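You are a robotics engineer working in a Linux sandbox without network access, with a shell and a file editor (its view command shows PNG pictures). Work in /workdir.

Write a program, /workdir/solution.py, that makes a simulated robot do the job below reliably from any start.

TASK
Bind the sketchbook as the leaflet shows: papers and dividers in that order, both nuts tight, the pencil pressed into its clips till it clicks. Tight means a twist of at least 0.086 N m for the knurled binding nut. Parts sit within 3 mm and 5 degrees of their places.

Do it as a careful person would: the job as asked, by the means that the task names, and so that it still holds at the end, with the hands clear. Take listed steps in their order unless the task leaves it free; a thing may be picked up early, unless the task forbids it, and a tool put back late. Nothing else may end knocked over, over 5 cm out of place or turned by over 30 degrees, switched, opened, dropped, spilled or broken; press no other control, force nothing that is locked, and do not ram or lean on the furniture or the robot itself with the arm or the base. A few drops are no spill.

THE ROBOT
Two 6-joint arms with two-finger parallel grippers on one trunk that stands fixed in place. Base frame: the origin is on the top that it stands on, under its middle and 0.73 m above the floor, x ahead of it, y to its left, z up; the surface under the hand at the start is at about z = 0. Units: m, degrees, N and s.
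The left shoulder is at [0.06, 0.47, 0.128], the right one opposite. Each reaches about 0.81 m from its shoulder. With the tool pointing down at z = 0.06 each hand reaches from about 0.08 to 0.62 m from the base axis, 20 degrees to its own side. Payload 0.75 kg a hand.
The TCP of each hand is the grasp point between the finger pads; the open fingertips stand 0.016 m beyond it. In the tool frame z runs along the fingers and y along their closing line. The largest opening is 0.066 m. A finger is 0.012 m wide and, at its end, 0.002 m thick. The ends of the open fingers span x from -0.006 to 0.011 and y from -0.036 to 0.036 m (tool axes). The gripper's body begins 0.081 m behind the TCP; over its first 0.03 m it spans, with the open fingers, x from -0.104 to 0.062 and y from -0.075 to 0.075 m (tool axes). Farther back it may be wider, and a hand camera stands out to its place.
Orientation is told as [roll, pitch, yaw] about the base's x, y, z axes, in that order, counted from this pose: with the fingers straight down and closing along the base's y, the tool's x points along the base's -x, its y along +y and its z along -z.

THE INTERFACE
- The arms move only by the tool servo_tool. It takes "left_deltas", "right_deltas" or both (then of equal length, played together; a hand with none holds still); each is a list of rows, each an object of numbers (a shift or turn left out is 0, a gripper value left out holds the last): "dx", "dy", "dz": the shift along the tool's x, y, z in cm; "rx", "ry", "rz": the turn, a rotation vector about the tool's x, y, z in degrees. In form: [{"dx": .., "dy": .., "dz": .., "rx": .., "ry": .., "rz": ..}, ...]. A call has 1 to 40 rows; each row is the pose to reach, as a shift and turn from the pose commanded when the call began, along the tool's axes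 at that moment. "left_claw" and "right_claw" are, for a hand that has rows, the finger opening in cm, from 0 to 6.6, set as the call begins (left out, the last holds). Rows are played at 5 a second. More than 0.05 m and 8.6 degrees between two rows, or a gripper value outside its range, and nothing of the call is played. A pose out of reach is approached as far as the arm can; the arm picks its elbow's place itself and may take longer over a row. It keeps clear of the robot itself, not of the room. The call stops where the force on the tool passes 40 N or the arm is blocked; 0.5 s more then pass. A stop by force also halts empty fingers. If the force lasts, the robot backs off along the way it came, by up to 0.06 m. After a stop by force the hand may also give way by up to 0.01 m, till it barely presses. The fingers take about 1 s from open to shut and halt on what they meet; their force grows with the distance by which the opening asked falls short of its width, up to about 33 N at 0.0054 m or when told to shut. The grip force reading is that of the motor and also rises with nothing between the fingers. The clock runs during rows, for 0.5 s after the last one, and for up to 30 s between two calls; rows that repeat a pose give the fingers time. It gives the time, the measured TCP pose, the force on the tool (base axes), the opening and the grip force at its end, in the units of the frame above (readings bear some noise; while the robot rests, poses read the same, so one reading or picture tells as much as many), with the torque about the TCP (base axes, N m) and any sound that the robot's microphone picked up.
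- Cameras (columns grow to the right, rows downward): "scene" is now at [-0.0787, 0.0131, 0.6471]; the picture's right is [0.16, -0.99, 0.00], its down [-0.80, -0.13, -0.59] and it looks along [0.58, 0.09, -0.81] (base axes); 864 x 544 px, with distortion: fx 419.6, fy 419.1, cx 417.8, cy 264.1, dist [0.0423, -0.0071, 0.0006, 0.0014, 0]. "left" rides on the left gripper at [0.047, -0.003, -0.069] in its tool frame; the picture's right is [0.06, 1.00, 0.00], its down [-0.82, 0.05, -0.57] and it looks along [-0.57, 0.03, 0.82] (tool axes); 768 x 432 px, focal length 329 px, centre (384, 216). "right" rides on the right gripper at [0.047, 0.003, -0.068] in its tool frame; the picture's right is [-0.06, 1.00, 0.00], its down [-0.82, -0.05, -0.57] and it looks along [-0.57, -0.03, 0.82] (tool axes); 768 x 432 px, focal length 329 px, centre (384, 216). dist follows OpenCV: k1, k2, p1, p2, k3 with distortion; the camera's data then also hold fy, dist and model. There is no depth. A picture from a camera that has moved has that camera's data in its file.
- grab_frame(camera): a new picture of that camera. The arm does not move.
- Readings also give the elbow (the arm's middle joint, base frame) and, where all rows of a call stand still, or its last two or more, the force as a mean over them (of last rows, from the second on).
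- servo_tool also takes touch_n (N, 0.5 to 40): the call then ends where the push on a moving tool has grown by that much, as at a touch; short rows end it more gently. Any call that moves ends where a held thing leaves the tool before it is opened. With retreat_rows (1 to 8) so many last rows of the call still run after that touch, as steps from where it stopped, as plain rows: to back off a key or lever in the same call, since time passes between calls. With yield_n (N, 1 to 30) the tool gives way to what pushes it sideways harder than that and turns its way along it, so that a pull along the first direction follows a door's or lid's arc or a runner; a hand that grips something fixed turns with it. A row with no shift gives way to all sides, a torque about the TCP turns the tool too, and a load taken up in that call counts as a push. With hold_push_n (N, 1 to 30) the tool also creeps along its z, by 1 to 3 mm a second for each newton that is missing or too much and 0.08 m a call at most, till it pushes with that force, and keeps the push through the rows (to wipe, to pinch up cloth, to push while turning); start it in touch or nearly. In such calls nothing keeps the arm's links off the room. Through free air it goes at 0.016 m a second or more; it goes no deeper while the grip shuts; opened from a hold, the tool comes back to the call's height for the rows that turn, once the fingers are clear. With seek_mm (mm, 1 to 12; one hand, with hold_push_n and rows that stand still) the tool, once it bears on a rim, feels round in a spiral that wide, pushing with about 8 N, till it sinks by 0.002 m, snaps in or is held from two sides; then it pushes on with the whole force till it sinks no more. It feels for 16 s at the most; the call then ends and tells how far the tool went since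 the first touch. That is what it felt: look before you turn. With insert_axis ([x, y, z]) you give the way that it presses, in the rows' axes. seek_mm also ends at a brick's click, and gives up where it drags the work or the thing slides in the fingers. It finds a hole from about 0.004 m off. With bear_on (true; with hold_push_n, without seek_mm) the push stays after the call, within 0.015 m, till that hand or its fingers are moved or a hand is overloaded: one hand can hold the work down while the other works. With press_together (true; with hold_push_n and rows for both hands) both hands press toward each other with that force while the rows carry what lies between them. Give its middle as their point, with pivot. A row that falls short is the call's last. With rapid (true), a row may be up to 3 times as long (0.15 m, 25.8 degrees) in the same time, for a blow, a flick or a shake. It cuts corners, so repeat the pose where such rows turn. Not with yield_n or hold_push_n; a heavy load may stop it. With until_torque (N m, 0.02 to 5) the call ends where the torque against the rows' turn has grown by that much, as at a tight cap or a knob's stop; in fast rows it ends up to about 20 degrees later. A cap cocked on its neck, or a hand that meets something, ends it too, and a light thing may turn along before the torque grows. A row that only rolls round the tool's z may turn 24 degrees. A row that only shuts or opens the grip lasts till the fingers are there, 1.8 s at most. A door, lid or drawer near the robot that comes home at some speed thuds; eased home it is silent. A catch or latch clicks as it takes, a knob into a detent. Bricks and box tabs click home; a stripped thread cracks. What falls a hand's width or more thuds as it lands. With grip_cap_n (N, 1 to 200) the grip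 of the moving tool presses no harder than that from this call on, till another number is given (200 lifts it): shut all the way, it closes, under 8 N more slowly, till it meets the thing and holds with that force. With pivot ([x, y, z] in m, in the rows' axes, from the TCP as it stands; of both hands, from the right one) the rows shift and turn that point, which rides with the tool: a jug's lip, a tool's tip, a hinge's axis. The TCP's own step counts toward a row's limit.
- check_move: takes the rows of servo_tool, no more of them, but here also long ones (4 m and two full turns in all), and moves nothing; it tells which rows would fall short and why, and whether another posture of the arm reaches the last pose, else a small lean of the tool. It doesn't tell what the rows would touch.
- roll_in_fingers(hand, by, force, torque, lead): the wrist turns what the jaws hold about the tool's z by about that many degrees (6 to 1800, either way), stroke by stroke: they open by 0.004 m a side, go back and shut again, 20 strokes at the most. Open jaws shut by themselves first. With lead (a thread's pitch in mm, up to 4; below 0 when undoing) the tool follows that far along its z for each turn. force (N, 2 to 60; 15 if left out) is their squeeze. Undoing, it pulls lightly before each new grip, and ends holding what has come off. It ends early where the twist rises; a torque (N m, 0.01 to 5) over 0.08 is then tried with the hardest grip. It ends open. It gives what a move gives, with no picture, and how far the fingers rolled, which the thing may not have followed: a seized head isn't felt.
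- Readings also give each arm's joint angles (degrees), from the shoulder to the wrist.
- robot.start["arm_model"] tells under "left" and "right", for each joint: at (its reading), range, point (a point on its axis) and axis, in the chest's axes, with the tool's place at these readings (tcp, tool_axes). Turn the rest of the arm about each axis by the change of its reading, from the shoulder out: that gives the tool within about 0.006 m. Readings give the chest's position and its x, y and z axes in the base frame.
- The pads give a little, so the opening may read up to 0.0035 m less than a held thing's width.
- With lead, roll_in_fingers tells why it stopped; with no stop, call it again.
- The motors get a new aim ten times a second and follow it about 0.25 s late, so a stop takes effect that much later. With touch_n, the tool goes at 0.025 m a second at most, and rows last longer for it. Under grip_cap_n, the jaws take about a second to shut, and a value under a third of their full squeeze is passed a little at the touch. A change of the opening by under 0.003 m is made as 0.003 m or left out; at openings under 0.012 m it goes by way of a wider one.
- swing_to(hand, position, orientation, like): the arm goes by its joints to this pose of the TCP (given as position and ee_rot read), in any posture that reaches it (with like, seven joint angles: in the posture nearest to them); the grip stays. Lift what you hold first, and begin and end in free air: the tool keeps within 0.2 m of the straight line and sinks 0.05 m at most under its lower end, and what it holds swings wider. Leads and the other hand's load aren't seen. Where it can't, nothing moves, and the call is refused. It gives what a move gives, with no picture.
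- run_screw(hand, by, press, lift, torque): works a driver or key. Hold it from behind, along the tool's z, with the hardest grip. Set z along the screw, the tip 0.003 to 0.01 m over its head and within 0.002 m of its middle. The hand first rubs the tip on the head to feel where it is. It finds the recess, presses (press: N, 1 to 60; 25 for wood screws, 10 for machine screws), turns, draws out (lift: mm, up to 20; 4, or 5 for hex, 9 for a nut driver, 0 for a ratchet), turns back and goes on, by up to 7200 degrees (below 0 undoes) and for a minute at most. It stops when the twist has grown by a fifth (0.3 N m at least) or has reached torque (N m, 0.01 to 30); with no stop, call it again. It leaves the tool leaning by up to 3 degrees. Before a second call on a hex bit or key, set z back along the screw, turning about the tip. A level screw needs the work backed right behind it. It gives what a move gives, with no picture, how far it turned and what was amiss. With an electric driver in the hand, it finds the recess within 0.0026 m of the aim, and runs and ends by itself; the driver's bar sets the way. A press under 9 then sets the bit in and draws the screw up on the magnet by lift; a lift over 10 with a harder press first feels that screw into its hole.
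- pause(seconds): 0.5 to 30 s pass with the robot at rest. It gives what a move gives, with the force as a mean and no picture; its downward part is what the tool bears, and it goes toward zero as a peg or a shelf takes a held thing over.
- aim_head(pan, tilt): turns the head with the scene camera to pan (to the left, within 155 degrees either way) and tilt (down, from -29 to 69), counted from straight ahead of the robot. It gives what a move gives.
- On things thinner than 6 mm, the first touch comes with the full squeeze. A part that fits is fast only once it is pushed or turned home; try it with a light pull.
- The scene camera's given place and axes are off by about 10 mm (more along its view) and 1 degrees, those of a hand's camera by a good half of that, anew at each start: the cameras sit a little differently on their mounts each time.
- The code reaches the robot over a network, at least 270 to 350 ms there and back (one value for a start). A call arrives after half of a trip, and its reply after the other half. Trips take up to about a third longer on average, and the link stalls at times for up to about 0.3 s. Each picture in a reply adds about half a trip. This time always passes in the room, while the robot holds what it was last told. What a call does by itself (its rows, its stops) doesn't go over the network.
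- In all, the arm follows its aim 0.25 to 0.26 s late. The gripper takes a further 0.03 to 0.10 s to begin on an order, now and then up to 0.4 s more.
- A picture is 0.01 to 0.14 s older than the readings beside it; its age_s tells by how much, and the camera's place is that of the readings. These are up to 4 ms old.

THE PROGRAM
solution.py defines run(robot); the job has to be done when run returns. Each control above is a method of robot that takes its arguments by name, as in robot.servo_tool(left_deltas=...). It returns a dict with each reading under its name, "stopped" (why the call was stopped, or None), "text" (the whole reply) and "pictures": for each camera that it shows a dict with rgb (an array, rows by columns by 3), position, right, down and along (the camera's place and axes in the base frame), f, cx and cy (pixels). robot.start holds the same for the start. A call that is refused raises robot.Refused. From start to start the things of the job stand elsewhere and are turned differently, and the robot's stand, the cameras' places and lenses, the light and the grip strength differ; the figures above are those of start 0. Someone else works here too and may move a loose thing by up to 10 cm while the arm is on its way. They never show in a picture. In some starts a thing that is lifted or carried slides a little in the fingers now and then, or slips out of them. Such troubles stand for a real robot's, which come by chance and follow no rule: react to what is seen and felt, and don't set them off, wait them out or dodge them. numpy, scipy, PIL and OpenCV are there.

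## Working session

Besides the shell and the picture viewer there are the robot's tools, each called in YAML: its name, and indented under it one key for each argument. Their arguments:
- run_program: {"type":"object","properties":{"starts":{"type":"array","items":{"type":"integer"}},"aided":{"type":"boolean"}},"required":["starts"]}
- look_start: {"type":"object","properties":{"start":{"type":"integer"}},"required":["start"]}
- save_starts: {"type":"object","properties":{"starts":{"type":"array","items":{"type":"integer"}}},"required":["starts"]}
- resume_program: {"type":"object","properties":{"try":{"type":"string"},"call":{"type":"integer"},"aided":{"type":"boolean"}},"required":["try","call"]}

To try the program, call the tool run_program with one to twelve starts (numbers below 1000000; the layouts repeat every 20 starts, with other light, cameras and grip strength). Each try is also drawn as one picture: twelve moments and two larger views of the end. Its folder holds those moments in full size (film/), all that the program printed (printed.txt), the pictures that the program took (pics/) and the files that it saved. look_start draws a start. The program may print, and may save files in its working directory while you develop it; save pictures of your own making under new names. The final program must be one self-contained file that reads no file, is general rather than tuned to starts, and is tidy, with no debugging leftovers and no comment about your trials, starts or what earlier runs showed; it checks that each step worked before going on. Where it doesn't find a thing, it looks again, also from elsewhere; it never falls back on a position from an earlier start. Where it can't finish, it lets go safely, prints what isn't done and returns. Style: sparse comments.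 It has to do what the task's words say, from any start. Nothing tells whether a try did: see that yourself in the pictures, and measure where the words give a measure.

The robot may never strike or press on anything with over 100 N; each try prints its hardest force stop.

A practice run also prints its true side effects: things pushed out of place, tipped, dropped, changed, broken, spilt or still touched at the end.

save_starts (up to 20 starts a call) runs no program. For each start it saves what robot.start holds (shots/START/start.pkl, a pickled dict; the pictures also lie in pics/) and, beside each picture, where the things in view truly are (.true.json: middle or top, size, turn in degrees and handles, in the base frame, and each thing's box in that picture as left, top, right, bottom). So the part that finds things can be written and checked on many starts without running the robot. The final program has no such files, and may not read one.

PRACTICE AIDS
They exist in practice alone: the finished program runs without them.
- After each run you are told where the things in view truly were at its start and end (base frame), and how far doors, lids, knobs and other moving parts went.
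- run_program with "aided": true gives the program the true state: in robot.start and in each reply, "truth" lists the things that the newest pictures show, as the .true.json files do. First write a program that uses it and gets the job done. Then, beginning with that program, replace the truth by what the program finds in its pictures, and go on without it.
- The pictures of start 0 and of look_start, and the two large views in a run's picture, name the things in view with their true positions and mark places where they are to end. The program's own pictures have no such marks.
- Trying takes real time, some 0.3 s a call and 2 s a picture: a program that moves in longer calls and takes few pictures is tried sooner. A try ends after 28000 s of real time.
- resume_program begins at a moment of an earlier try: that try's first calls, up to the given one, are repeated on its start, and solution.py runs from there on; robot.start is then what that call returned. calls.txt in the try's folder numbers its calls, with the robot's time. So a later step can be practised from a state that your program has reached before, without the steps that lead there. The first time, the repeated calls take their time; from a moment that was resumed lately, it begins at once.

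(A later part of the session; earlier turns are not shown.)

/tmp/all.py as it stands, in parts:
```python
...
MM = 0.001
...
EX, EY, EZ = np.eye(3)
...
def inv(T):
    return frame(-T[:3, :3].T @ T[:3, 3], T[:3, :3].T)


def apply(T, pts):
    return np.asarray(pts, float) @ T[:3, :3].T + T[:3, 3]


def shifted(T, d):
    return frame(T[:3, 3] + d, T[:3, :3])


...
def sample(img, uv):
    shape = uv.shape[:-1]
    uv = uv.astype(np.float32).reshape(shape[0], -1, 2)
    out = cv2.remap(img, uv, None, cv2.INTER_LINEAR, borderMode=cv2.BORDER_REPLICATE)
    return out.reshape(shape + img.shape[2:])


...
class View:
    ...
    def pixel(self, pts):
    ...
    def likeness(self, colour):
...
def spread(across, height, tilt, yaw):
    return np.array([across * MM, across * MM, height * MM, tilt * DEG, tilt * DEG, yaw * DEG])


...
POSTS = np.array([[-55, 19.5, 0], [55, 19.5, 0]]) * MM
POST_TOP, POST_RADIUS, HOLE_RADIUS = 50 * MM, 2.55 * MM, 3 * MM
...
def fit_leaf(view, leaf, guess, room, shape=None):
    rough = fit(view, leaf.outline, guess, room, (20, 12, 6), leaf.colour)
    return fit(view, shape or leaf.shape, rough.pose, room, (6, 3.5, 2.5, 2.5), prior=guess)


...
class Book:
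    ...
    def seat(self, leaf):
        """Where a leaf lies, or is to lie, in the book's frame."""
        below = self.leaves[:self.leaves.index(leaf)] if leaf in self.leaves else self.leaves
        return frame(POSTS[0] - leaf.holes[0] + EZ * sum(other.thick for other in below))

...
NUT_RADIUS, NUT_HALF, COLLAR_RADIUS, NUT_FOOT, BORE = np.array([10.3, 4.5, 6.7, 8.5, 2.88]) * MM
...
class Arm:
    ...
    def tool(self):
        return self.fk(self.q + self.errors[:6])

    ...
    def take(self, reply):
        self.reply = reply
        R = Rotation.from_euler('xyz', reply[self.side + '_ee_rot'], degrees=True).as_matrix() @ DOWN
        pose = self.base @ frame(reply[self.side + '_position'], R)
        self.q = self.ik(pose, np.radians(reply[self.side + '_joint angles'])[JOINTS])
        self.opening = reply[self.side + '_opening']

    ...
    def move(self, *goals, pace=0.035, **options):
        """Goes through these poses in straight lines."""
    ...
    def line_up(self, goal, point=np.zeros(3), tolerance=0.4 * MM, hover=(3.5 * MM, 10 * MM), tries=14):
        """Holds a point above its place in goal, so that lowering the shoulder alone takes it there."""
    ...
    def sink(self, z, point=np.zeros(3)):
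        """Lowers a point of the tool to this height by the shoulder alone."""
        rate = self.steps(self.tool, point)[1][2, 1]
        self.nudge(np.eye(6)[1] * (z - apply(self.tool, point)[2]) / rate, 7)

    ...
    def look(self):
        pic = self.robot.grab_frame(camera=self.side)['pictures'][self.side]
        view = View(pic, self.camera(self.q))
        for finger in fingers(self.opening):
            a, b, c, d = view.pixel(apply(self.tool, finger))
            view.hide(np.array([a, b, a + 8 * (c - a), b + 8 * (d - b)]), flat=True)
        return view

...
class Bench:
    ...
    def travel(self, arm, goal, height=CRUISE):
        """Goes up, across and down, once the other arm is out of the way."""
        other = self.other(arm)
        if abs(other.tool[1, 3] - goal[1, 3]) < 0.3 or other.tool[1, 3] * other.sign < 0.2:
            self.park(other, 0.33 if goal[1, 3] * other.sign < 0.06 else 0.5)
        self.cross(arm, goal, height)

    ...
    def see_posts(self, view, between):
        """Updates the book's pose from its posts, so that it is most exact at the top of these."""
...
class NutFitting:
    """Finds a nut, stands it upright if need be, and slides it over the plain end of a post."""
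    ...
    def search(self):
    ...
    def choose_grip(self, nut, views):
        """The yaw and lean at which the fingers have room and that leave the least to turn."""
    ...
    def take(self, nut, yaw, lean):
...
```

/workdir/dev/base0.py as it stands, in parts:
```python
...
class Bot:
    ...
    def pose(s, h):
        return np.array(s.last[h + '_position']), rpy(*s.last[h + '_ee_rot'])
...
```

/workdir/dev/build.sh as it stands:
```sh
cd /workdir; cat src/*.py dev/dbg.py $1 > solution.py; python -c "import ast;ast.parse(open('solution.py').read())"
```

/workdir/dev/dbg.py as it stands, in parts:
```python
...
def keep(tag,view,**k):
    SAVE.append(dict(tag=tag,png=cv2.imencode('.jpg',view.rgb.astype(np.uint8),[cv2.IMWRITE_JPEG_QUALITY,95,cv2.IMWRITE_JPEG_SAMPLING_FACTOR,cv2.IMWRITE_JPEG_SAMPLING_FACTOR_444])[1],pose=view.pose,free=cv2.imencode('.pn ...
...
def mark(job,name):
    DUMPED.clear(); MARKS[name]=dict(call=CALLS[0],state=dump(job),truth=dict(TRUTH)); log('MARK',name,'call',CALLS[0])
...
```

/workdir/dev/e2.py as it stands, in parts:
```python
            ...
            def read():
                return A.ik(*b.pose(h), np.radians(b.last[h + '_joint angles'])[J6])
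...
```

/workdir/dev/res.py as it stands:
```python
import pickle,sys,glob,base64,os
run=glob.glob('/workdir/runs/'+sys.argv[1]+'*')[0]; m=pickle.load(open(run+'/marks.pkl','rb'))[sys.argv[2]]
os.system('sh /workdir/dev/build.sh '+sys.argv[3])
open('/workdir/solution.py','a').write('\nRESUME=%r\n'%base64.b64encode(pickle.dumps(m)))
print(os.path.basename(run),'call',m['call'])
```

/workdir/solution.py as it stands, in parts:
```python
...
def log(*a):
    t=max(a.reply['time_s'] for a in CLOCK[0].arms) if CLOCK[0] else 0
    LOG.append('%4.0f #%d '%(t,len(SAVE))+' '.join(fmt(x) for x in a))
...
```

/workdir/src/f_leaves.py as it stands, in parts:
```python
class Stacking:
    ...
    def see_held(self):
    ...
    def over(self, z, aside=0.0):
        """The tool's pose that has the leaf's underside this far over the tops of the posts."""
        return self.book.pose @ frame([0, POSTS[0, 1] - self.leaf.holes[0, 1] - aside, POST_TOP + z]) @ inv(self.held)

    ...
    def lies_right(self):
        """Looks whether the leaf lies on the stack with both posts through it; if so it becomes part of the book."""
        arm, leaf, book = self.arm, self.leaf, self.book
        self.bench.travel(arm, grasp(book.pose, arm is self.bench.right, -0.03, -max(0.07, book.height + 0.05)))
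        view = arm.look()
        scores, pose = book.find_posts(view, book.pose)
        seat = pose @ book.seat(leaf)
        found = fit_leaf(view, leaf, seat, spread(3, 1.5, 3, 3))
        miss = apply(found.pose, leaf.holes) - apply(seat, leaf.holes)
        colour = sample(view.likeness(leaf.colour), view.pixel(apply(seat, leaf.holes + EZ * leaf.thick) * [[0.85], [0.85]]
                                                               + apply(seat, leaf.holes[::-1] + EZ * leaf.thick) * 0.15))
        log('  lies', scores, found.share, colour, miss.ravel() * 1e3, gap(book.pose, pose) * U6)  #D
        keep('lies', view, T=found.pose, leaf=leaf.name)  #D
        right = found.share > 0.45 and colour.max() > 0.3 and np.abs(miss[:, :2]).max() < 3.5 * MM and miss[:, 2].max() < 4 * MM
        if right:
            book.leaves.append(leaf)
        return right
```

```bash
cd /workdir && cat src/g_nuts.py; cat dev/show.py dev/lib.py; ls runs/028_start1 runs/028_start2
```

```text
TURNING_PLACE = np.array([0.12, 0.2, 0])
TIPS = np.array([[10, 0, 17], [-4, 0, 16]]) * MM
NUT_OPENING = 32 * MM
# Where a hand looks for nuts: the side, y and a row of x.
LANES = [(0, 0.2, (0.14, 0.25, 0.36, 0.45)), (0, 0.03, (0.14, 0.25, 0.36)), (0, 0.37, (0.25, 0.36, 0.45)),
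         (1, -0.2, (0.14, 0.25, 0.36, 0.45))]


class NutFitting:
    """Finds a nut, stands it upright if need be, and slides it over the plain end of a post."""

    def __init__(self, bench, post):
        self.bench, self.book, self.post = bench, bench.book, post
        self.arm, self.held = None, None

    def __call__(self, again):
        if again and self.held is not None and self.sits():
            return
        self.held = None
        nut, views = self.search()
        for _ in range(6):
            yaw, lean = self.choose_grip(nut, views)
            self.take(nut, yaw, lean)
            if lean == 0 and tilt_of(nut) < 10 * DEG:
                self.slide_on()
                return check(self.sits(), 'the nut does not sit on its post')
            nut, views = self.inspect(self.turn(lean, wrap(self.tilt_in(nut, yaw))))
            check(nut is not None, 'the nut rolled away')
        raise Trouble('the nut does not stand upright')

    def search(self):
        bench, book = self.bench, self.book
        posts, refuted = apply(book.pose, POSTS), []

        def allowed(p):
            return 0.04 < p[0] < bench.leaflet + 0.03 and abs(p[1]) < 0.55
        for side, y, xs in LANES:
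            arm, sightings = bench.arms[side], []
            self.arm = arm
            for x in xs:
                bench.travel(arm, hand_down([x, y, 0.18], 0))
                view = arm.look()
                for post in posts:
                    view.hide(post + box(24 * MM, 24 * MM, 36 * MM, 58 * MM))
                sightings += find_nuts(view, allowed)
                keep('scan', view)  #D
            log('sightings', *[fmt(s) + fmt(T[:3, 3] * 1e3) for s, T in sorted(sightings, key=lambda m: -m[0])[:8]])  #D
            fresh = 0
            for score, pose in sorted(sightings, key=lambda match: -match[0]):
                if score > 0.18 and fresh < 5 and all(norm((pose[:3, 3] - p)[:2]) > 15 * MM for p in refuted):
                    nut, views = self.inspect(pose[:3, 3])
                    if nut is not None:
                        return nut, views
                    fresh, refuted = fresh + 1, refuted + [pose[:3, 3]]
        raise Trouble('no nut is in sight')

    def inspect(self, near):
        """Looks closely from several sides; gives the pose of the nut near this point, or None, and the pictures."""
        bench, arm, views, score, nut = self.bench, self.arm, [], 0, None
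        floors = (0, BOARD) + (self.book.height - 4 * MM,) * bool(self.book.covers(near, 10 * MM))
        for yaw in np.array([-90, 0, -180, 90]) * arm.sign * DEG:
            goal = hand_down([*near[:2], CRUISE], yaw)
            if bench.fits(arm, goal, max(bench.leaflet - 10 * MM, near[0] + 10 * MM)):
                bench.travel(arm, goal)
                views.append(arm.look())
                score, nut = match_nut(views, near, 22 * MM if len(views) == 1 else 14 * MM, floors=floors)
                log('  inspect', score, nut[:3, 3] * 1e3, tilt_of(nut) / DEG, np.arctan2(nut[1, 2], nut[0, 2]) / DEG)  #D
                keep('inspect', views[-1], T=nut, shape='nut_edges')  #D
                near = nut[:3, 3]
                if score < 0.15 or (len(views) > 1 and not 0.22 < score < 0.45):
                    break
        on_post = nut is not None and np.linalg.norm((apply(self.book.pose, POSTS) - near)[:, :2], axis=1).min() < 12 * MM
        return nut if score > 0.33 and not on_post else None, views

    @staticmethod
    def tilt_in(nut, yaw):
        """The nut's tilt, signed as the lean of a hand at this yaw."""
        axis = rot(-EZ * yaw) @ nut[:3, 2]
        return np.arctan2(axis[0] + 1e-6, axis[2])

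    @staticmethod
    def grip_pose(nut, yaw, lean):
        tool = backed(hand_down(nut[:3, 3], yaw, lean), TIP - 6 * MM)
        short = lowest(nut, NUT_EDGES[:, :3]) + 0.5 * MM - lowest(tool, TIPS)
        return backed(tool, np.clip(short / np.cos(lean), 0, 2.5 * MM))

    def choose_grip(self, nut, views):
        """The yaw and lean at which the fingers have room and that leave the least to turn."""
        bench, arm, tilt = self.bench, self.arm, tilt_of(nut)
        across = 10 * DEG < tilt < 170 * DEG
        yaws = np.arctan2(nut[1, 2], nut[0, 2]) + np.array([0, np.pi]) if across else np.arange(-180, 180, 15) * DEG
        grips = [(yaw, lean * DEG) for yaw in yaws for lean in (0, -12, 12, -25, 25)]
        if tilt > 170 * DEG and norm((nut[:3, 3] - self.turning_place())[:2]) < 25 * MM:
            grips.append((self.turning_yaw(1), 35 * DEG))
        fingers = np.array([[x + 2 * MM + x * up * 45, side * (NUT_OPENING / 2 + y + 0.3 * up * (y > 0)), TIP - up]
                            for x in (-7 * MM, 0, 7 * MM) for y in (-2 * MM, 5 * MM) for side in (1, -1)
                            for up in np.arange(0, 30, 4) * MM])

        def cost(grip):
            tool = self.grip_pose(nut, *grip)
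            leaflet = max(bench.leaflet - 10 * MM, nut[0, 3] + 10 * MM)
            if not all(bench.fits(arm, backed(tool, d), leaflet) for d in (0, 0.03)):
                return np.inf
            left_over = abs(self.tilt_in(nut, grip[0]) - grip[1])
            if tilt > 170 * DEG:
                left_over = -DEG * 90 if grip[1] > 30 * DEG else abs(grip[1])
            return 10 * blocked(views, apply(tool, fingers)).mean() + 2 * left_over + 0.05 * abs(arm.solve(tool)[5])
        costs = [cost(grip) for grip in grips]
        log('  grip', np.array(grips[np.argmin(costs)]) / DEG, min(costs), blocked(views, apply(self.grip_pose(nut, *grips[np.argmin(costs)]), fingers)).mean())  #D
        check(min(costs) < np.inf, 'the nut is out of reach')
        return grips[np.argmin(costs)]

    def take(self, nut, yaw, lean):
        arm = self.arm
        self.bench.travel(arm, backed(self.grip_pose(nut, yaw, lean), 0.028))
        view = arm.look()
        shifts = np.mgrid[-20:21, -20:21, 0:1].T[0] * 0.4 * MM
        scores = nut_scores(view, nut, shifts)
        guess = shifted(nut, shifts[np.unravel_index(np.argmax(scores), scores.shape)])
        found = fit(view, nut_edges, guess, spread(2, 0.5, 0.3, 5), (4, 2.5, 2))
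        log('  take', scores.max(), found.share, gap(nut, found.pose) * U6)  #D
        keep('take', view, T=found.pose, shape='nut_edges')  #D
        check(scores.max() > 0.2, 'the nut is not where it was')
        nut = shifted(nut, (found.pose[:3, 3] - nut[:3, 3]) * [1, 1, 0])
        goal = self.grip_pose(nut, yaw, lean)
        arm.grip(NUT_OPENING)
        arm.move(backed(goal, 12 * MM), pace=0.01)
        arm.land(goal, tolerance=0.5 * MM, short=0.5 * MM, above=3 * MM if lean else 6 * MM)
        log('  at', arm.miss(goal) * U6)  #D
        self.held = inv(arm.tool) @ nut
        self.held[1, 3] = 0
        arm.seize(2 * NUT_RADIUS, 200, 'nut')
        arm.move(backed(arm.tool, 0.035), pace=0.012)

    def turning_place(self):
        return TURNING_PLACE * [1, self.arm.sign, 1]

    def turning_yaw(self, lean):
        """The yaw at which a hand with this lean has its body over the bare strip of table in front of the robot."""
        return self.arm.sign * 65 * DEG + np.pi * (lean > 0)

    def turn(self, lean, tilt):
        """Sets the nut down with the hand leaning the other way, so that it ends nearer to upright; gives the place."""
        arm, place = self.arm, self.turning_place()
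        after = np.clip(lean - tilt, -40 * DEG, 35 * DEG)
        if abs(wrap(tilt + after - lean)) > 110 * DEG:
            after = lean
        tool = hand_down([0, 0, 0], self.turning_yaw(after), after)
        low = min(lowest(tool @ self.held, NUT_EDGES[:, :3]), lowest(tool, TIPS))
        goal = shifted(tool, place - (tool @ self.held)[:3, 3] * [1, 1, 0] + EZ * (0.5 * MM - low))
        self.bench.travel(arm, shifted(goal, EZ * 0.02))
        arm.land(goal, tolerance=3 * MM)
        log('  turned', lean / DEG, after / DEG, tilt / DEG, arm.miss(goal) * U6)  #D
        keep('turn', arm.look(), T=arm.tool @ self.held, shape='nut_edges')  #D
        arm.release(NUT_OPENING - 4 * MM)
        keep('turn', arm.look())  #D
        arm.grip(OPEN)
        arm.move(backed(arm.tool, 0.04), pace=0.012)
        self.held = None
        return place + EZ * NUT_FOOT

    def see_held(self):
        arm, view = self.arm, self.arm.look()
        guesses = [arm.tool @ nudged(self.held, np.r_[0, 0, 0, EY * lean * DEG]) for lean in (0, -20, 20)]
        found = fit_nut(view, guesses, spread(2, 0.7, 8, 0.01))
        log('  nut held', found.share, (inv(arm.tool) @ found.pose)[:3, 3] * 1e3, tilt_of(found.pose) / DEG)  #D
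        keep('nut held', view, T=found.pose, shape='lambda e: NUT_FACE')  #D
        check(abs(arm.opening - 2 * NUT_RADIUS) < 3 * MM and found.share > 0.4, 'the nut is not in the fingers')
        view.hide(apply(found.pose, NUT_EDGES[:, :3]))
        self.held = inv(arm.tool) @ found.pose
        return view

    def over(self, z, aside=0.0):
        """The tool's pose that has the nut upright, with its foot this far over the top of the post."""
        book, arm = self.book, self.arm
        hand = hand_down([0, 0, 0], yaw_of(book.pose) + np.pi * (arm.sign < 0))
        axis = (hand @ self.held)[:3, 2]
        if axis[2] < np.cos(6 * DEG):
            hand = frame([0, 0, 0], rot(np.cross(axis, EZ))) @ hand
        foot = apply(book.pose, POSTS[self.post] + [aside * arm.sign, 0, POST_TOP + z])
        return shifted(hand, foot - apply(hand @ self.held, -EZ * NUT_FOOT))

    def miss(self):
        return apply(inv(self.book.pose) @ self.arm.tool @ self.held, -EZ * NUT_FOOT) - POSTS[self.post] - EZ * POST_TOP

    def slide_on(self):
        arm, book = self.arm, self.book
        self.bench.travel(arm, self.over(10 * MM, 10 * MM), 0.09)
        for attempt in range(9):
            arm.move(self.over(8 * MM, 10 * MM), pace=0.01)
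            self.bench.see_posts(self.see_held(), [self.post])
            foot = apply(self.held, -EZ * NUT_FOOT)
            dither = rot(EZ * 2.4 * attempt) @ EX * 0.6 * MM * (attempt > 1)
            arm.move(self.over(6 * MM), pace=0.01)
            arm.line_up(shifted(self.over(0), dither), foot, 0.3 * MM, (2.5 * MM, 8 * MM))
            log('  lined', self.miss() * 1e3)  #D
            arm.sink(apply(self.over(-4 * MM), foot)[2], foot)
            log('  sunk', self.miss() * 1e3)  #D
            if self.miss()[2] > -3 * MM:
                arm.roll(arm.q[5] - 30 * DEG, arm.q[5] + 30 * DEG, arm.q[5], pace=10 * DEG, push=5)
            self.see_held()
            log('  down', self.miss() * 1e3)  #D
            if self.miss()[2] < -2.3 * MM and norm(self.miss()[:2]) < 3 * MM:
                break
            arm.move(shifted(arm.tool, EZ * 10 * MM), pace=0.01)
        else:
            raise Trouble('the nut does not go onto its post')
        arm.release(NUT_OPENING)
        arm.move(raised(arm.tool, 0.09), pace=0.015)
        arm.grip(OPEN)
        book.pose = level(book.pose, 0)

    def sits(self):
        """Looks whether the nut is on its post; if so the book notes it."""
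        arm, book = self.arm, self.book
        at = apply(book.pose, POSTS[self.post] + EZ * (POST_TOP + 3 * MM))
        self.bench.travel(arm, hand_down(at + EZ * 0.037, yaw_of(book.pose) + np.pi * (arm.sign < 0)))
        found = see_nut_on(arm, at, 2)
        sits = found.share > 0.6 and norm(found.pose[:3, 3] - at) < 6 * MM
        if sits:
            book.bare.remove(self.post)
        return sits


def see_nut_on(arm, near, doubt):
    """Fits the face of an upright nut near this point, whose height is known to within doubt millimetres."""
    view = arm.look()
    shifts = np.mgrid[-20:21, -20:21, 0:1].T[0] * 0.45 * MM
    scores = nut_scores(view, frame(near), shifts)
    best = near + shifts[np.unravel_index(np.argmax(scores), scores.shape)]
    guesses = [frame(p + EZ * z * doubt * MM) for p in (best, near) for z in (0, -1, 1)]
    found = fit_nut(view, guesses, spread(3, doubt, 0.5, 0.01))
    log('  nut on', scores.max(), found.share, found.pose[:3, 3] * 1e3)  #D
    keep('nut on', view, T=found.pose, shape='lambda e: NUT_FACE')  #D
    return found


PITCH = 0.8 * MM
# The twist that the wrist has to reach, a margin above the 0.086 N m that counts as tight.
TIGHT = 0.11


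class Tightening:
    """Runs a nut down in strokes of one wrist while the other hand keeps the book from turning along."""

    def __init__(self, bench, post):
        self.bench, self.book, self.post = bench, bench.book, post
        self.arm, self.holder = bench.arms[post], bench.arms[1 - post]
        self.nut, self.ends = None, None

    def __call__(self, again):
        arm, holder = self.arm, self.holder
        self.hold_book()
        seated = self.book.height + NUT_FOOT
        self.approach(apply(self.book.pose, POSTS[self.post] + EZ * (seated + 2 * MM)))
        for _ in range(4):
            sweep = abs(self.ends[0] - self.ends[1]) / (2 * np.pi)
            strokes = int(np.clip(self.nut[2] - seated + MM, 0, 5.4 * MM) / PITCH / sweep) + 2
            arm.land(self.grip_pose(5 * MM), tolerance=MM)
            for k in range(strokes):
                self.stroke(4.5 * MM, 12 * DEG, look=k % 3 == 2)
            mark(self.bench, 'run%d' % self.post)  #D
            for _ in range(2):
                self.stroke(2 * MM, 3 * DEG, look=True)
            if self.is_tight() and self.nut[2] < seated + 1.5 * MM:
                break
            self.approach(self.nut)
        else:
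            raise Trouble('the nut does not come tight')
        arm.move(shifted(arm.tool, EY * arm.sign * 0.1))
        holder.grip(OPEN)
        holder.move(shifted(holder.tool, EZ * 0.07), pace=0.015)

    def hold_book(self):
        """Takes the far end of the book, leaning away from the other hand."""
        holder = self.holder
        self.bench.visit_book(holder)
        end = turned(self.book.pose, holder.sign > 0)
        goal = backed(end @ hand_down([66 * MM, 0, 22 * MM], 0, 30 * DEG), TIP)
        holder.move(raised(holder.tool, 0.1), shifted(goal, EZ * 0.07))
        holder.move(shifted(goal, EZ * 0.03), goal, pace=0.012)
        holder.grip(0, 8)
        log('  holder', holder.miss(goal) * U6, holder.opening * 1e3)  #D
        check(abs(holder.opening - WIDTH) < 4 * MM, 'the fingers missed the book')

    def approach(self, near):
        """Comes over the nut with the gripper's long side turned away from the other hand, and looks at it."""
        arm = self.arm
        q = arm.solve(hand_down([*near[:2], 0.095], yaw_of(self.book.pose) + np.pi * (arm.sign < 0)))
        check(q is not None, 'the nut is out of reach')
        ends = [min(q[5] + 280 * DEG, arm.limits[5, 1] - 4 * DEG), q[5] + 80 * DEG]
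        self.ends = ends if arm.axes[5] @ arm.home[:3, 2] < 0 else ends[::-1]
        q[5] = np.mean(ends)
        above = arm.fk(q + arm.errors[:6])
        arm.grip(NUT_OPENING + 2 * MM)
        if norm(arm.miss(above)[:2]) > 0.03:
            arm.move(shifted(above, EY * arm.sign * 0.08))
        arm.move(above)
        found = see_nut_on(arm, near, 2)
        check(found.share > 0.5, 'the nut is not on its post')
        self.nut = found.pose[:3, 3]

    def grip_pose(self, clear):
        return frame([*self.nut[:2], self.book.height + clear + TIP], self.arm.tool[:3, :3])

    def stroke(self, clear, pace, look):
        arm = self.arm
        arm.roll(self.ends[0])
        if look:
            found = see_nut_on(arm, self.nut, 0.8)
            self.nut = found.pose[:3, 3] if found.share > 0.7 else self.nut
        goal = self.grip_pose(clear)
        if norm(arm.miss(goal)[:3]) > 1.5 * MM:
            arm.move(goal, pace=0.005)
        arm.grip(0)
        check(abs(arm.opening - 2 * NUT_RADIUS) < 3 * MM, 'the fingers missed the nut')
        twist = arm.roll(self.ends[1], pace=pace)
        log('    twist', twist, arm.opening * 1e3, arm.miss(goal)[:3] * 1e3, arm.reply.get('sound'))  #D
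        arm.grip(NUT_OPENING + 2 * MM)

    def is_tight(self):
        """Tries the twist, then lifts the hand off."""
        arm = self.arm
        arm.roll(np.mean(self.ends) + 0.3 * (self.ends[0] - self.ends[1]))
        arm.move(self.grip_pose(5 * MM), pace=0.005)
        arm.take(arm.robot.roll_in_fingers(hand=arm.side, by=40, force=60, torque=TIGHT, lead=PITCH / MM))
        verdict = arm.reply['stopped'] or ''
        log('  tried', verdict, arm.reply.get('fingers rolled'), arm.opening * 1e3, arm.miss(self.grip_pose(5 * MM)) * U6)  #D
        arm.aim, arm.adrift = arm.bearing(0), True
        arm.move(raised(arm.tool, 0.11), pace=0.015)
        arm.resync()
        return 'torque asked' in verdict
exec(open('/workdir/dev/lib.py').read())
run=glob.glob('/workdir/runs/'+sys.argv[1]+'*')[0]; S=views(run); ims=[]
r=R_(); r.start=pickle.load(open('/workdir/shots/0/start.pkl','rb')); j=Bench(r); j.leaves=[s.leaf for _,s in steps(j)[1:8]]; L={l.name:l for l in j.leaves}
for k in sys.argv[4:]:
    d=S[int(k)]; v=unkeep(d); items=[]
    if 'leaf' in d: items=[(L[d['leaf']].shape,d['T'])]
    elif 'n' in d:
        b=Book(); b.leaves+=j.leaves[:d['n']-1]; items=[(b.shape,d['T'])]
    elif 'shape' in d: items=[(eval(d['shape']),T) for T in np.reshape(d['T'],(-1,4,4))]
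    im=cv2.resize(draw(v,items),(768,432)); cv2.putText(im,k+' '+d['tag'],(4,16),0,0.6,(0,255,255),2); ims.append(im)
mont(ims,int(sys.argv[2]),sc=float(sys.argv[3]))
import pickle,glob,sys,time,os
open('/tmp/all.py','w').write(''.join(open(f).read() for f in sorted(glob.glob('/workdir/src/*.py')))); exec(compile(open('/tmp/all.py').read(),'/tmp/all.py','exec'))
np.set_printoptions(precision=2,suppress=True,linewidth=200)
class R_: pass
U6=np.r_[[1e3]*3,[1/DEG]*3]
def draw(view,items,gamma=0.75,scale=1):
    im=(np.clip(view.rgb[:,:,::-1]/255.,0,1)**gamma*255).astype(np.uint8).copy()
    im[view.free<0.5]=(im[view.free<0.5]*0.75).astype(np.uint8)
    im=cv2.resize(im,None,fx=scale,fy=scale,interpolation=cv2.INTER_CUBIC)
    for shape,T in items:
        r=shape(apply(inv(T),view.eye)); uv=(view.pixel(apply(T,r[:,:3]))+0.5)*scale-0.5
        for u in uv: cv2.circle(im,tuple(np.round(u*4).astype(int)),4,(255,0,255),-1,cv2.LINE_AA,2)
    return im
def mont(ims,nc,out='/workdir/v/a.png',sc=1):
    ims=list(ims)
    while len(ims)%nc: ims.append(ims[0]*0)
    m=np.vstack([np.hstack(ims[i:i+nc]) for i in range(0,len(ims),nc)])
    cv2.imwrite(out,cv2.resize(m,None,fx=sc,fy=sc,interpolation=cv2.INTER_AREA))
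def plot(series,w=480,h=320,title=''):
    im=np.full((h,w,3),255,np.uint8); X=np.concatenate([np.asarray(s[0],float) for s in series]); Y=np.concatenate([np.asarray(s[1],float) for s in series])
    x0,x1,y0,y1=X.min(),X.max()+1e-9,Y.min(),Y.max()+1e-9
    for k,(x,y) in enumerate(series):
        c=[(200,0,0),(0,0,200),(0,150,0),(0,0,0),(200,0,200)][k%5]
        P=np.c_[40+(np.asarray(x)-x0)/(x1-x0)*(w-50),h-20-(np.asarray(y)-y0)/(y1-y0)*(h-40)].astype(np.int32)
        cv2.polylines(im,[P],False,c,1,cv2.LINE_AA)
        for p in P: cv2.circle(im,tuple(int(v) for v in p),2,c,-1)
    for t,p in (('%.2f'%y1,(0,24)),('%.2f'%y0,(0,h-22)),('%.2f'%x0,(40,h-4)),('%.2f'%x1,(w-50,h-4)),(title,(w//2,12))): cv2.putText(im,t,p,0,0.4,(0,0,0))
    return im
def log(*a): print(*a)
def keep(*a,**k): pass
def views(run=None): return pickle.load(open((run or last())+'/views.pkl','rb'))
def unkeep(d):
    if 'png' in d: d=dict(d,rgb=cv2.imdecode(d['png'],-1),free=cv2.imdecode(d['free'],-1))
    v=View(dict(rgb=d['rgb'],f=d['f'][0],fy=d['f'][1],cx=d['c'][0]+.5,cy=d['c'][1]+.5,dist=d.get('dist',np.zeros(5))),d['pose']); v.free=d['free'].astype('f4'); return v
def crop(v,items,at,scale=6,size=(384,384),gamma=0.75):
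    u=np.round(v.pixel(at)).astype(int); w,h=size[0]//scale,size[1]//scale; x0,y0=u[0]-w//2,u[1]-h//2
    im=(np.clip(v.rgb[:,:,::-1]/255.,0,1)**gamma*255).astype(np.uint8); im=cv2.copyMakeBorder(im,400,400,400,400,0)
    x0=np.clip(x0,-399,v.rgb.shape[1]+399-w); y0=np.clip(y0,-399,v.rgb.shape[0]+399-h)
    im=cv2.resize(im[y0+400:y0+400+h,x0+400:x0+400+w],size,interpolation=cv2.INTER_CUBIC)
    for k,(shape,T) in enumerate(items):
        r=shape(apply(inv(T),v.eye)); uv=(v.pixel(apply(T,r[:,:3]))-[x0,y0]+0.5)*np.array(size)/[w,h]-0.5
        for p in uv: cv2.circle(im,tuple(np.round(p*4).astype(int)),5,[(255,0,255),(0,0,255),(255,255,0)][k%3],-1,cv2.LINE_AA,2)
    return im
def last(): return sorted(glob.glob('/workdir/runs/*'))[-1]
def mark(*a): pass
runs/028_start1:
calls.txt
film.png
log.txt
marks.pkl
printed.txt
solution.py
trace.pkl

runs/028_start2:
calls.txt
film.png
log.txt
marks.pkl
printed.txt
solution.py
trace.pkl
views.pkl
```

```bash
cd /workdir && grep -n "" runs/028_start2/log.txt | cut -c1-190 | tail -60; grep -n "MARK" runs/028_start1/log.txt; sed -n '/MARK stacking the spine/,$p' runs/028_start1/log.txt | cut -c1-170 | head -60
```

```text
88: 340 #47   held 0.98 [-0.03 -0.03 0.48 0.11 1.13 0.06]
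89: 340 #48   seen [0.42 -0.57 -6.16 0.40 -0.83 -3.77]
90: 344 #48   lowered [-0.41 -0.03 -24.9 -0.41 -0.12 -24.6]
91: 351 #48   lies [0.42 0.56] 0.97 [0.92 1.00] [0.85 6.88 0.69 0.53 6.88 1.05] [-0.48 -7.00 0.00 0.00 0.00 0.00]
92: 351 #49 PRINT stacking the yellow divider: the yellow divider does not lie flat on the stack
93: 367 #49   lies [0.48 0.54] 0.98 [0.91 1.00] [0.11 6.31 0.95 -0.15 6.31 1.26] [0.52 -6.50 0.00 0.00 0.00 0.00]
94: 378 #50 leaflet 538.00
95: 378 #51 spot yellow divider 0.84 [237.5 40.0 28.0] -92.00
96: 386 #51 yellow divider 0.70 0.86 0.86 True [0.02 0.01] [1.11 43.4 -2.36 0.12 -0.19 2.01] 26.00
97: 388 #52 yellow divider 0.77 0.95 0.95 True [1.29 0.02] [-0.17 -42.3 -2.79 0.28 0.28 -0.04] 26.00
98: 391 #53 yellow divider 0.84 0.86 0.87 True [0.89 0.02] [-0.06 -3.14 -2.76 0.16 -0.99 0.08] 26.00
99: 394 #54 yellow divider 0.72 0.87 0.88 True [0.42 0.01] [0.13 7.85 -2.64 0.15 1.54 -0.05] 26.00
100: 408 #55 at [-0.18 0.76 -0.47 0.65 0.30 0.12]
101: 410 #55 STOP stopped in row 5 (left hand): the force on the tool passed its limit at 40 N (the readings are from after the stop); the commanded pose is now the measured one
102: 410 #55 PRINT stacking the yellow divider: the left arm was stopped: stopped in row 5 (left hand): the force on the tool passed its limit at 40 N (the readings are from after the stop);
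103: 428 #55   lies [0.56 0.57] 0.86 [1.00 0.72] [-1.54 -1.43 1.44 -1.50 -1.43 1.08] [-0.48 -6.68 0.00 0.00 0.00 0.52]
104: 428 #56 MARK stacking the yellow divider call 235
105: 428 #56 spot black block 0.62 [270.0 305.0 34.0] -92.00
106: 432 #56 black block 0.73 0.87 0.87 True [0.01 0.01] [-5.13 16.0 7.05 -0.37 -0.23 3.29] 26.00
107: 435 #57 black block 0.67 0.99 0.99 True [1.17 0.02] [-1.22 -7.14 1.22 0.39 -0.03 -0.19] 26.00
108: 445 #58 at [0.09 -0.37 -0.17 0.05 -0.14 0.14]
109: 447 #58   seized black block 55.20 17.60
110: 452 #58   held 0.99 [-0.75 -0.15 -1.15 0.03 0.21 0.27]
111: 452 #59   posts [0.83 0.72] 0.93 [-1.40 -14.6 0.77 0.12 0.16 0.27]
112: 457 #60   lined [0.51 0.39 4.62 0.51 0.13 5.19]
113: 459 #60   held 1.00 [0.04 -0.00 0.01 -0.10 0.00 -0.00]
114: 459 #61   seen [-0.77 -0.05 -3.98 -0.77 -0.35 -5.15]
115: 462 #61   lowered [-0.71 0.10 -20.8 -0.72 -0.40 -21.5]
116: 470 #61   lies [0.98 0.68] 0.73 [0.93 0.80] [0.11 -6.94 2.26 -0.18 -6.94 2.99] [0.00 -0.00 0.00 0.00 0.00 0.00]
117: 470 #62 PRINT stacking the black block: the black block does not lie flat on the stack
118: 486 #62   lies [0.99 0.67] 0.71 [0.93 0.81] [0.15 -6.94 2.08 -0.03 -6.94 3.02] [-0.00 0.50 0.00 0.00 0.00 0.00]
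119: 493 #63 leaflet 538.00
120: 493 #64 spot black block 0.45 [235.0 22.5 34.0] -92.00
121: 500 #64 black block 0.72 0.69 0.68 True [0.01 0.01] [1.66 30.8 -0.93 0.33 -0.91 2.24] 26.00
122: 503 #65 black block 0.66 0.62 0.62 True [0.01 0.02] [-0.73 52.0 -0.47 0.19 -0.82 -0.07] 26.00
123: 506 #66 black block 0.44 0.54 0.52 True [0.02 0.02] [1.42 -31.2 4.69 -0.24 -2.81 0.14] 26.00
124: 509 #67 black block 0.48 0.57 0.54 True [0.03 0.02] [-1.23 31.6 -0.85 0.13 -1.45 -0.17] 26.00
125: 509 #68 PRINT stacking the black block: the black block does not lie still
126: 530 #68 leaflet 538.00
127: 530 #69 spot black block 0.44 [235.0 22.5 34.0] -92.00
128: 538 #69 black block 0.73 0.70 0.70 True [0.01 0.01] [1.65 30.7 -1.09 0.29 -1.40 2.24] 26.00
129: 540 #70 black block 0.67 0.64 0.64 True [0.02 0.02] [-0.55 53.0 -0.51 0.22 0.34 -0.05] 26.00
130: 543 #71 black block 0.43 0.45 0.41 True [0.38 0.37] [0.47 -54.4 2.41 2.78 2.06 -0.42] 26.00
131: 546 #72 black block 0.65 0.62 0.60 True [0.02 0.02] [-0.66 50.2 -0.87 0.20 -0.88 0.39] 26.00
132: 546 #73 PRINT stacking the black block: the black block does not lie still
133: 567 #73 leaflet 538.00
134: 567 #74 spot black block 0.45 [235.0 22.5 34.0] -92.00
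135: 575 #74 black block 0.73 0.73 0.72 True [0.01 0.02] [1.49 30.4 -0.96 0.31 0.84 2.16] 26.00
136: 578 #75 black block 0.66 0.60 0.61 True [0.01 0.02] [-0.62 51.3 -0.84 0.17 -0.88 -0.03] 26.00
137: 581 #76 black block 0.43 0.48 0.52 True [0.02 0.02] [1.05 -32.9 4.12 0.99 -1.46 -0.05] 26.00
138: 583 #77 black block 0.52 0.96 0.96 True [0.97 0.02] [-0.83 -48.7 -1.08 0.15 -0.15 -0.12] 26.00
139: 583 #78 PRINT stacking the black block: the black block does not lie still
140: 605 #78 leaflet 538.00
141: 605 #79 spot black block 0.45 [235.0 22.5 34.0] -92.00
142: 612 #79 black block 0.74 0.68 0.68 True [0.01 0.01] [1.52 30.5 -1.04 0.21 -1.22 2.19] 26.00
143: 615 #80 black block 0.68 0.64 0.63 True [0.02 0.02] [-0.28 53.6 -0.38 0.26 1.99 0.00] 26.00
144: 618 #81 black block 0.44 0.46 0.54 True [0.35 0.31] [0.23 -55.3 2.79 2.44 2.71 -0.40] 26.00
145: 621 #82 black block 0.65 0.61 0.63 True [0.01 0.02] [-0.05 50.3 -0.94 0.14 -0.61 0.05] 26.00
146: 621 #83 PRINT stacking the black block: the black block does not lie still
147: 642 #83 PRINT not done: stacking the black block, stacking the front cover, stacking the spine strip, fitting the left nut, fitting the right nut, tightening the left nut, tightening th
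20:  98 #13 MARK laying out the back cover call 45
33: 152 #19 MARK stacking the white block call 72
46: 214 #25 MARK stacking the red divider call 105
59: 262 #31 MARK stacking the brown block call 129
74: 331 #38 MARK stacking the yellow divider call 167
87: 386 #44 MARK stacking the black block call 198
100: 438 #50 MARK stacking the front cover call 226
113: 490 #56 MARK stacking the spine strip call 255
 490 #56 MARK stacking the spine strip call 255
 518 #60 sightings 0.81[235.1 232.7 26.5] 0.80[234.5 232.5 26.5] 0.65[249.5 235.2 10.9] 0.49[428.8 182.5 10.9] 0.46[420.3 183.4 26.5] 0.45[177.5 6.21 28.9] 0.44[427.1 181
 527 #60   inspect 0.64 [235.1 232.7 26.5] 0.00 0.00
 534 #61   inspect 0.60 [234.4 232.0 26.5] 0.00 0.00
 534 #62   grip [-60.0 0.00] 0.00 0.00
 541 #62   take 0.52 0.75 [0.74 -0.06 0.02 -0.00 -0.01 -0.70]
 551 #63   at [0.57 0.33 0.41 0.29 0.01 -0.13]
 553 #63   seized nut 19.50 32.80
 560 #63   nut held 0.96 [-0.09 0.21 10.1] 0.91
 560 #64   posts [0.84 0.73] 0.86 [0.49 2.07 1.23 -0.37 -0.37 -0.00]
 577 #65   lined [1.03 0.64 5.68]
 579 #65   sunk [0.40 -0.04 -1.71]
 583 #65   nut held 0.98 [-0.16 0.26 10.3] 0.89
 583 #66   down [0.54 -0.68 -2.03]
 588 #66   nut held 0.96 [-0.24 0.26 10.3] 0.90
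 588 #67   posts [0.98 0.69] 0.88 [0.35 0.35 0.20 -0.30 -0.39 0.01]
 595 #68   lined [0.66 -0.05 3.94]
 598 #68   sunk [-0.41 -0.65 -2.05]
 602 #68   nut held 1.00 [-0.25 0.27 10.3] 1.24
 602 #69   down [0.16 -1.12 -2.17]
 606 #69   nut held 0.94 [-0.29 0.22 10.4] 1.40
 606 #70   posts [0.97 0.74] 0.87 [0.26 -0.22 0.10 -0.28 -0.36 -0.02]
 613 #71   lined [1.55 0.26 6.56]
 616 #71   sunk [0.93 -0.21 -2.24]
 620 #71   nut held 0.98 [-0.25 0.28 10.3] 1.53
 620 #72   down [1.16 -0.55 -2.12]
 624 #72   nut held 0.98 [-0.24 0.24 10.3] 1.58
 624 #73   posts [0.98 0.76] 0.86 [0.17 -0.58 0.12 -0.37 -0.46 0.05]
 630 #74   lined [0.45 0.49 5.45]
 633 #74   sunk [-0.18 -0.10 -2.15]
 637 #74   nut held 0.98 [-0.22 0.26 10.3] 1.59
 637 #75   down [-0.00 -0.56 -2.13]
 641 #75   nut held 0.98 [-0.22 0.25 10.3] 1.44
 641 #76   posts [0.98 0.69] 0.86 [0.29 -0.39 0.13 -0.34 -0.45 0.03]
 645 #77   lined [0.77 -0.40 3.12]
 647 #77   sunk [0.45 -0.95 -1.88]
 652 #77   nut held 1.00 [-0.19 0.28 10.3] 1.39
 652 #78   down [0.38 -1.49 -1.96]
 656 #78   nut held 0.94 [-0.16 0.20 10.2] 1.22
 656 #79   posts [0.98 0.71] 0.87 [0.39 -0.40 0.16 -0.22 -0.48 0.07]
 662 #80   lined [1.10 0.83 5.20]
 664 #80   sunk [0.90 0.15 -2.09]
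 669 #80   nut held 1.00 [-0.17 0.28 10.2] 1.76
 669 #81   down [0.78 0.00 -2.01]
 673 #81   nut held 0.98 [-0.17 0.25 10.2] 1.71
 673 #82   posts [0.97 0.71] 0.87 [0.57 -0.03 0.32 -0.28 -0.48 0.01]
 694 #83   lined [0.74 -0.23 6.07]
 696 #83   sunk [-0.18 -0.55 -2.22]
 700 #83   nut held 0.98 [-0.20 0.28 10.3] 1.03
 700 #84   down [-0.41 -1.50 -2.09]
 704 #84   nut held 0.98 [-0.21 0.23 10.2] 1.93
 704 #85   posts [0.98 0.65] 0.87 [0.05 -0.38 -0.31 -0.25 -0.40 -0.01]
 717 #86   lined [1.49 -0.12 5.22]
 719 #86   sunk [0.47 -1.00 -2.07]
 724 #86   nut held 1.00 [-0.19 0.27 10.2] 1.52
 724 #87   down [0.69 -1.85 -1.98]
 728 #87   nut held 0.98 [-0.21 0.23 10.2] 1.58
 728 #88   posts [0.98 0.66] 0.86 [0.07 -1.29 0.17 -0.10 0.07 0.07]
 736 #89   lined [0.46 0.70 4.09]
 738 #89   sunk [-0.10 0.21 -2.30]
```

```bash
cd /workdir && python - <<'E'
import re
p='src/f_leaves.py'; s=open(p).read()
a=s.index("        view = arm.look()\n        scores, pose = book.find_posts"); b=s.index("        if right:\n")
s=s[:a]+'''        view, seat = arm.look(), book.pose @ book.seat(leaf)
        found = fit_leaf(view, leaf, seat, spread(3, 1.5, 3, 3))
        miss = apply(inv(seat) @ found.pose, leaf.holes) - leaf.holes
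        colour = sample(view.likeness(leaf.colour), view.pixel(apply(seat, leaf.holes * [0.7, 1, 0] + EZ * leaf.thick)))
        log('  lies', found.share, colour, miss.ravel() * 1e3)  #D
        keep('lies', view, T=found.pose, leaf=leaf.name)  #D
        right = found.share > 0.45 and colour.max() > 0.3 and np.abs(miss[:, 1]).max() < 5 * MM and miss[:, 2].max() < 4.5 * MM
'''+s[b:]
open(p,'w').write(s)
E
cat > dev/x7.py <<'E'
def resumed(bench):
    s=NutFitting(bench,0); nut,views=s.search(); yaw,lean=s.choose_grip(nut,views); s.take(nut,yaw,lean)
    arm=s.arm; book=bench.book
    bench.travel(arm, s.over(10*MM,10*MM),0.09)
    bench.held=s.held; mark(bench,'held')
    p0=book.pose.copy()
    for z,aside in ((8,10),(8,25),(25,0),(8,10)):
        book.pose=p0.copy()
        arm.move(s.over(z*MM,aside*MM),pace=0.01)
        v=s.see_held(); bench.see_posts(v,[0])
        log('post',apply(book.pose,POSTS[0]+EZ*POST_TOP)*1e3,'tool',arm.tool[:3,3]*1e3,'truth',[(k,t['centre'],t.get('turn')) for k,t in TRUTH.items() if 'back' in k or 'strip' in k])
    foot=apply(s.held,-EZ*NUT_FOOT)
    for dx,dy in [(x,0) for x in (0,1,2,3,4,-1,-2)]+[(1.5,y) for y in (1,2,-1,-2)]:
        d=book.pose[:3,:3]@np.array([dx,dy,0])*MM
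        arm.move(shifted(s.over(5*MM),d),pace=0.01)
        arm.line_up(shifted(s.over(0),d),foot,0.3*MM,(2.5*MM,8*MM))
        a=s.miss()
        arm.sink(apply(s.over(-5*MM),foot)[2],foot)
        log('probe',dx,dy,a*1e3,s.miss()*1e3,np.array(arm.reply['left_force']))
        if dx in(0,2,4) and dy==0: keep('probe',arm.look(),T=arm.tool@s.held,shape='nut_edges'); log([(k,t['centre']) for k,t in TRUTH.items() if 'nut' in k][-1:])
        arm.move(shifted(arm.tool,EZ*9*MM),pace=0.01)
    arm.move(s.over(8*MM,10*MM),pace=0.01); bench.see_posts(s.see_held(),[0])
E
python dev/res.py 028_start1 'stacking the spine strip' dev/x7.py
```

```text
028_start1 call 255
```

resume_program:
  try: "028_start1"
  call: 255
  aided: true

```text
start 1: the program ran to its end; ended at 712 s after 126 calls; force stops 0; side effects: book nut0 is still touched; picture: runs/029_start1/film.png
truly, at the start (base frame, m): back cover middle [0.324, 0.071, 0.025], turned -86.0 degrees; white paper block middle [0.342, 0.359, 0.03], turned -92.0 degrees; red divider card middle [0.361, -0.192, 0.027], turned -87.0 degrees; brown paper block middle [0.429, 0.355, 0.03], turned -92.0 degrees; yellow divider card middle [0.274, -0.196, 0.027], turned -87.0 degrees; black paper block middle [0.255, 0.362, 0.03], turned -92.0 degrees; front cover middle [0.448, -0.189, 0.033], turned -87.0 degrees; walnut spine strip middle [0.356, -0.068, 0.028], turned 3.0 degrees; knurled binding nut middle [0.238, 0.238, 0.025], turned -92.0 degrees; knurled binding nut middle [0.426, 0.196, 0.009], turned 52.0 degrees; orange pocket pencil middle [0.398, 0.232, 0.029], turned -2.0 degrees; cover parts board middle [0.366, -0.163, 0.016], turned -87.0 degrees; paper parts board middle [0.347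, 0.329, 0.016], turned -92.0 degrees; leaflet middle [0.619, 0.09, 0.133], turned -90.0 degrees
truly, at the end (base frame, m): back cover middle [0.175, 0.004, 0.025], turned -89.0 degrees; white paper block middle [0.176, 0.004, 0.008], turned -89.0 degrees; red divider card middle [0.176, 0.0, 0.013], turned -89.0 degrees; brown paper block middle [0.175, 0.004, 0.018], turned -89.0 degrees; yellow divider card middle [0.175, 0.0, 0.023], turned -89.0 degrees; black paper block middle [0.175, 0.004, 0.028], turned -89.0 degrees; front cover middle [0.175, 0.003, 0.039], turned -89.0 degrees; walnut spine strip middle [0.195, 0.003, 0.038], turned 91.0 degrees; knurled binding nut middle [0.196, 0.049, 0.065], turned -123.0 degrees; knurled binding nut middle [0.426, 0.196, 0.009], turned 52.0 degrees; orange pocket pencil middle [0.398, 0.232, 0.029], turned -2.0 degrees; cover parts board middle [0.366, -0.163, 0.016], turned -87.0 degrees; paper parts board middle [0.347, 0.329, 0.016], turned -92.0 degrees; leaflet middle [0.619, 0.09, 0.133], turned -90.0 degrees
```

```bash
cd /workdir; cut -c1-330 runs/029_start1/log.txt; python dev/show.py 029 2 1 8 10 14 15 16 17
```

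```text
 519 #4 sightings 0.82[235.0 232.5 26.5] 0.81[234.7 232.2 26.5] 0.54[237.4 232.0 28.9] 0.49[420.1 183.4 26.5] 0.46[429.3 182.5 10.9] 0.44[177.5 6.00 28.9] 0.44[554.4 269.5 28.9] 0.42[417.8 182.6 28.9]
 528 #4   inspect 0.69 [235.0 232.5 26.5] 0.00 0.00
 534 #5   inspect 0.63 [235.0 232.5 26.5] 0.00 0.00
 534 #6   grip [-60.0 0.00] 0.00 0.00
 541 #6   take 0.56 0.68 [0.28 -0.61 0.17 -0.02 -0.02 -1.96]
 553 #7   at [0.50 0.72 0.90 -0.05 -0.19 0.08]
 555 #7   seized nut 19.30 33.10
 560 #7 MARK held call 279
 562 #7   nut held 0.98 [0.27 0.13 9.54] 1.50
 562 #8   posts [0.89 0.68] 0.87 [0.60 2.41 1.20 -0.21 -0.34 -0.01]
 562 #9 post [189.0 52.9 51.1] tool [189.1 40.0 75.7] truth [('back cover', [0.176, 0.002, 0.025], None), ('walnut spine strip[0.2  0.   0.04]', [0.196, 0.002, 0.038], None)]
 565 #9   nut held 1.00 [0.27 0.12 9.55] 1.37
 565 #10   posts [0.97 0.72] 0.91 [0.47 2.02 0.64 -0.32 -0.31 -0.03]
 565 #11 post [188.9 52.6 50.4] tool [188.3 25.6 74.3] truth [('back cover', [0.176, 0.002, 0.025], None), ('walnut spine strip[0.2  0.   0.04]', [0.196, 0.002, 0.038], None)]
 568 #11   nut held 1.00 [0.31 0.11 9.49] 1.34
 568 #12   posts [0.88 0.68] 0.86 [0.12 1.83 0.85 -0.37 0.13 -0.03]
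 568 #13 post [189.0 52.5 50.5] tool [189.4 50.3 93.5] truth [('back cover', [0.176, 0.002, 0.025], None), ('walnut spine strip[0.2  0.   0.04]', [0.196, 0.002, 0.038], None)]
 571 #13   nut held 1.00 [0.45 0.11 9.31] 0.87
 571 #14   posts [0.84 0.69] 0.89 [0.33 2.47 1.10 -0.33 -0.34 -0.04]
 571 #15 post [188.8 53.1 50.9] tool [188.9 40.4 75.5] truth [('back cover', [0.176, 0.002, 0.025], None), ('walnut spine strip[0.2  0.   0.04]', [0.196, 0.002, 0.038], None)]
 582 #15 probe 0 0 [0.88 -0.02 5.91] [0.20 -0.30 -1.27] [-1.60 3.90 8.50]
 582 #16 [('knurled binding nut[0.2  0.06 0.06]', [0.195, 0.059, 0.056])]
 590 #16 probe 1 0 [1.93 0.42 5.23] [1.15 0.24 -2.05] [-0.30 3.00 6.70]
 598 #16 probe 2 0 [2.45 0.24 3.41] [1.59 -0.35 -2.37] [-0.80 0.60 4.90]
 598 #17 [('knurled binding nut[0.2  0.06 0.07]', [0.196, 0.059, 0.066])]
 617 #17 probe 3 0 [3.99 0.31 4.91] [3.20 0.12 -1.47] [-0.80 3.60 7.60]
 640 #17 probe 4 0 [5.23 0.21 7.51] [3.56 -0.08 -1.47] [-2.90 9.80 4.90]
 640 #18 [('knurled binding nut[0.2  0.06 0.07]', [0.196, 0.056, 0.066])]
 649 #18 probe -1 0 [-0.67 0.31 3.29] [-1.74 0.44 -1.60] [-3.60 10.2 5.60]
 657 #18 probe -2 0 [-1.43 0.27 3.99] [-2.59 0.07 -1.39] [-3.60 11.1 4.60]
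 667 #18 probe 1.50 1 [2.23 1.20 5.54] [1.09 0.58 -2.43] [-1.60 5.80 4.10]
 683 #18 probe 1.50 2 [2.63 2.12 6.49] [1.40 1.91 -1.68] [-3.30 11.2 4.30]
 690 #18 probe 1.50 -1 [2.43 -0.55 6.00] [1.01 -0.42 -5.48] [-2.30 9.00 0.80]
 708 #18 probe 1.50 -2 [2.49 -1.39 6.76] [0.65 -1.71 -4.22] [-2.30 6.80 3.20]
 711 #18   nut held 1.00 [0.42 0.17 9.30] 1.10
 711 #19   posts [0.94 0.72] 0.87 [-1.18 1.12 0.03 -0.43 0.12 0.86]
```

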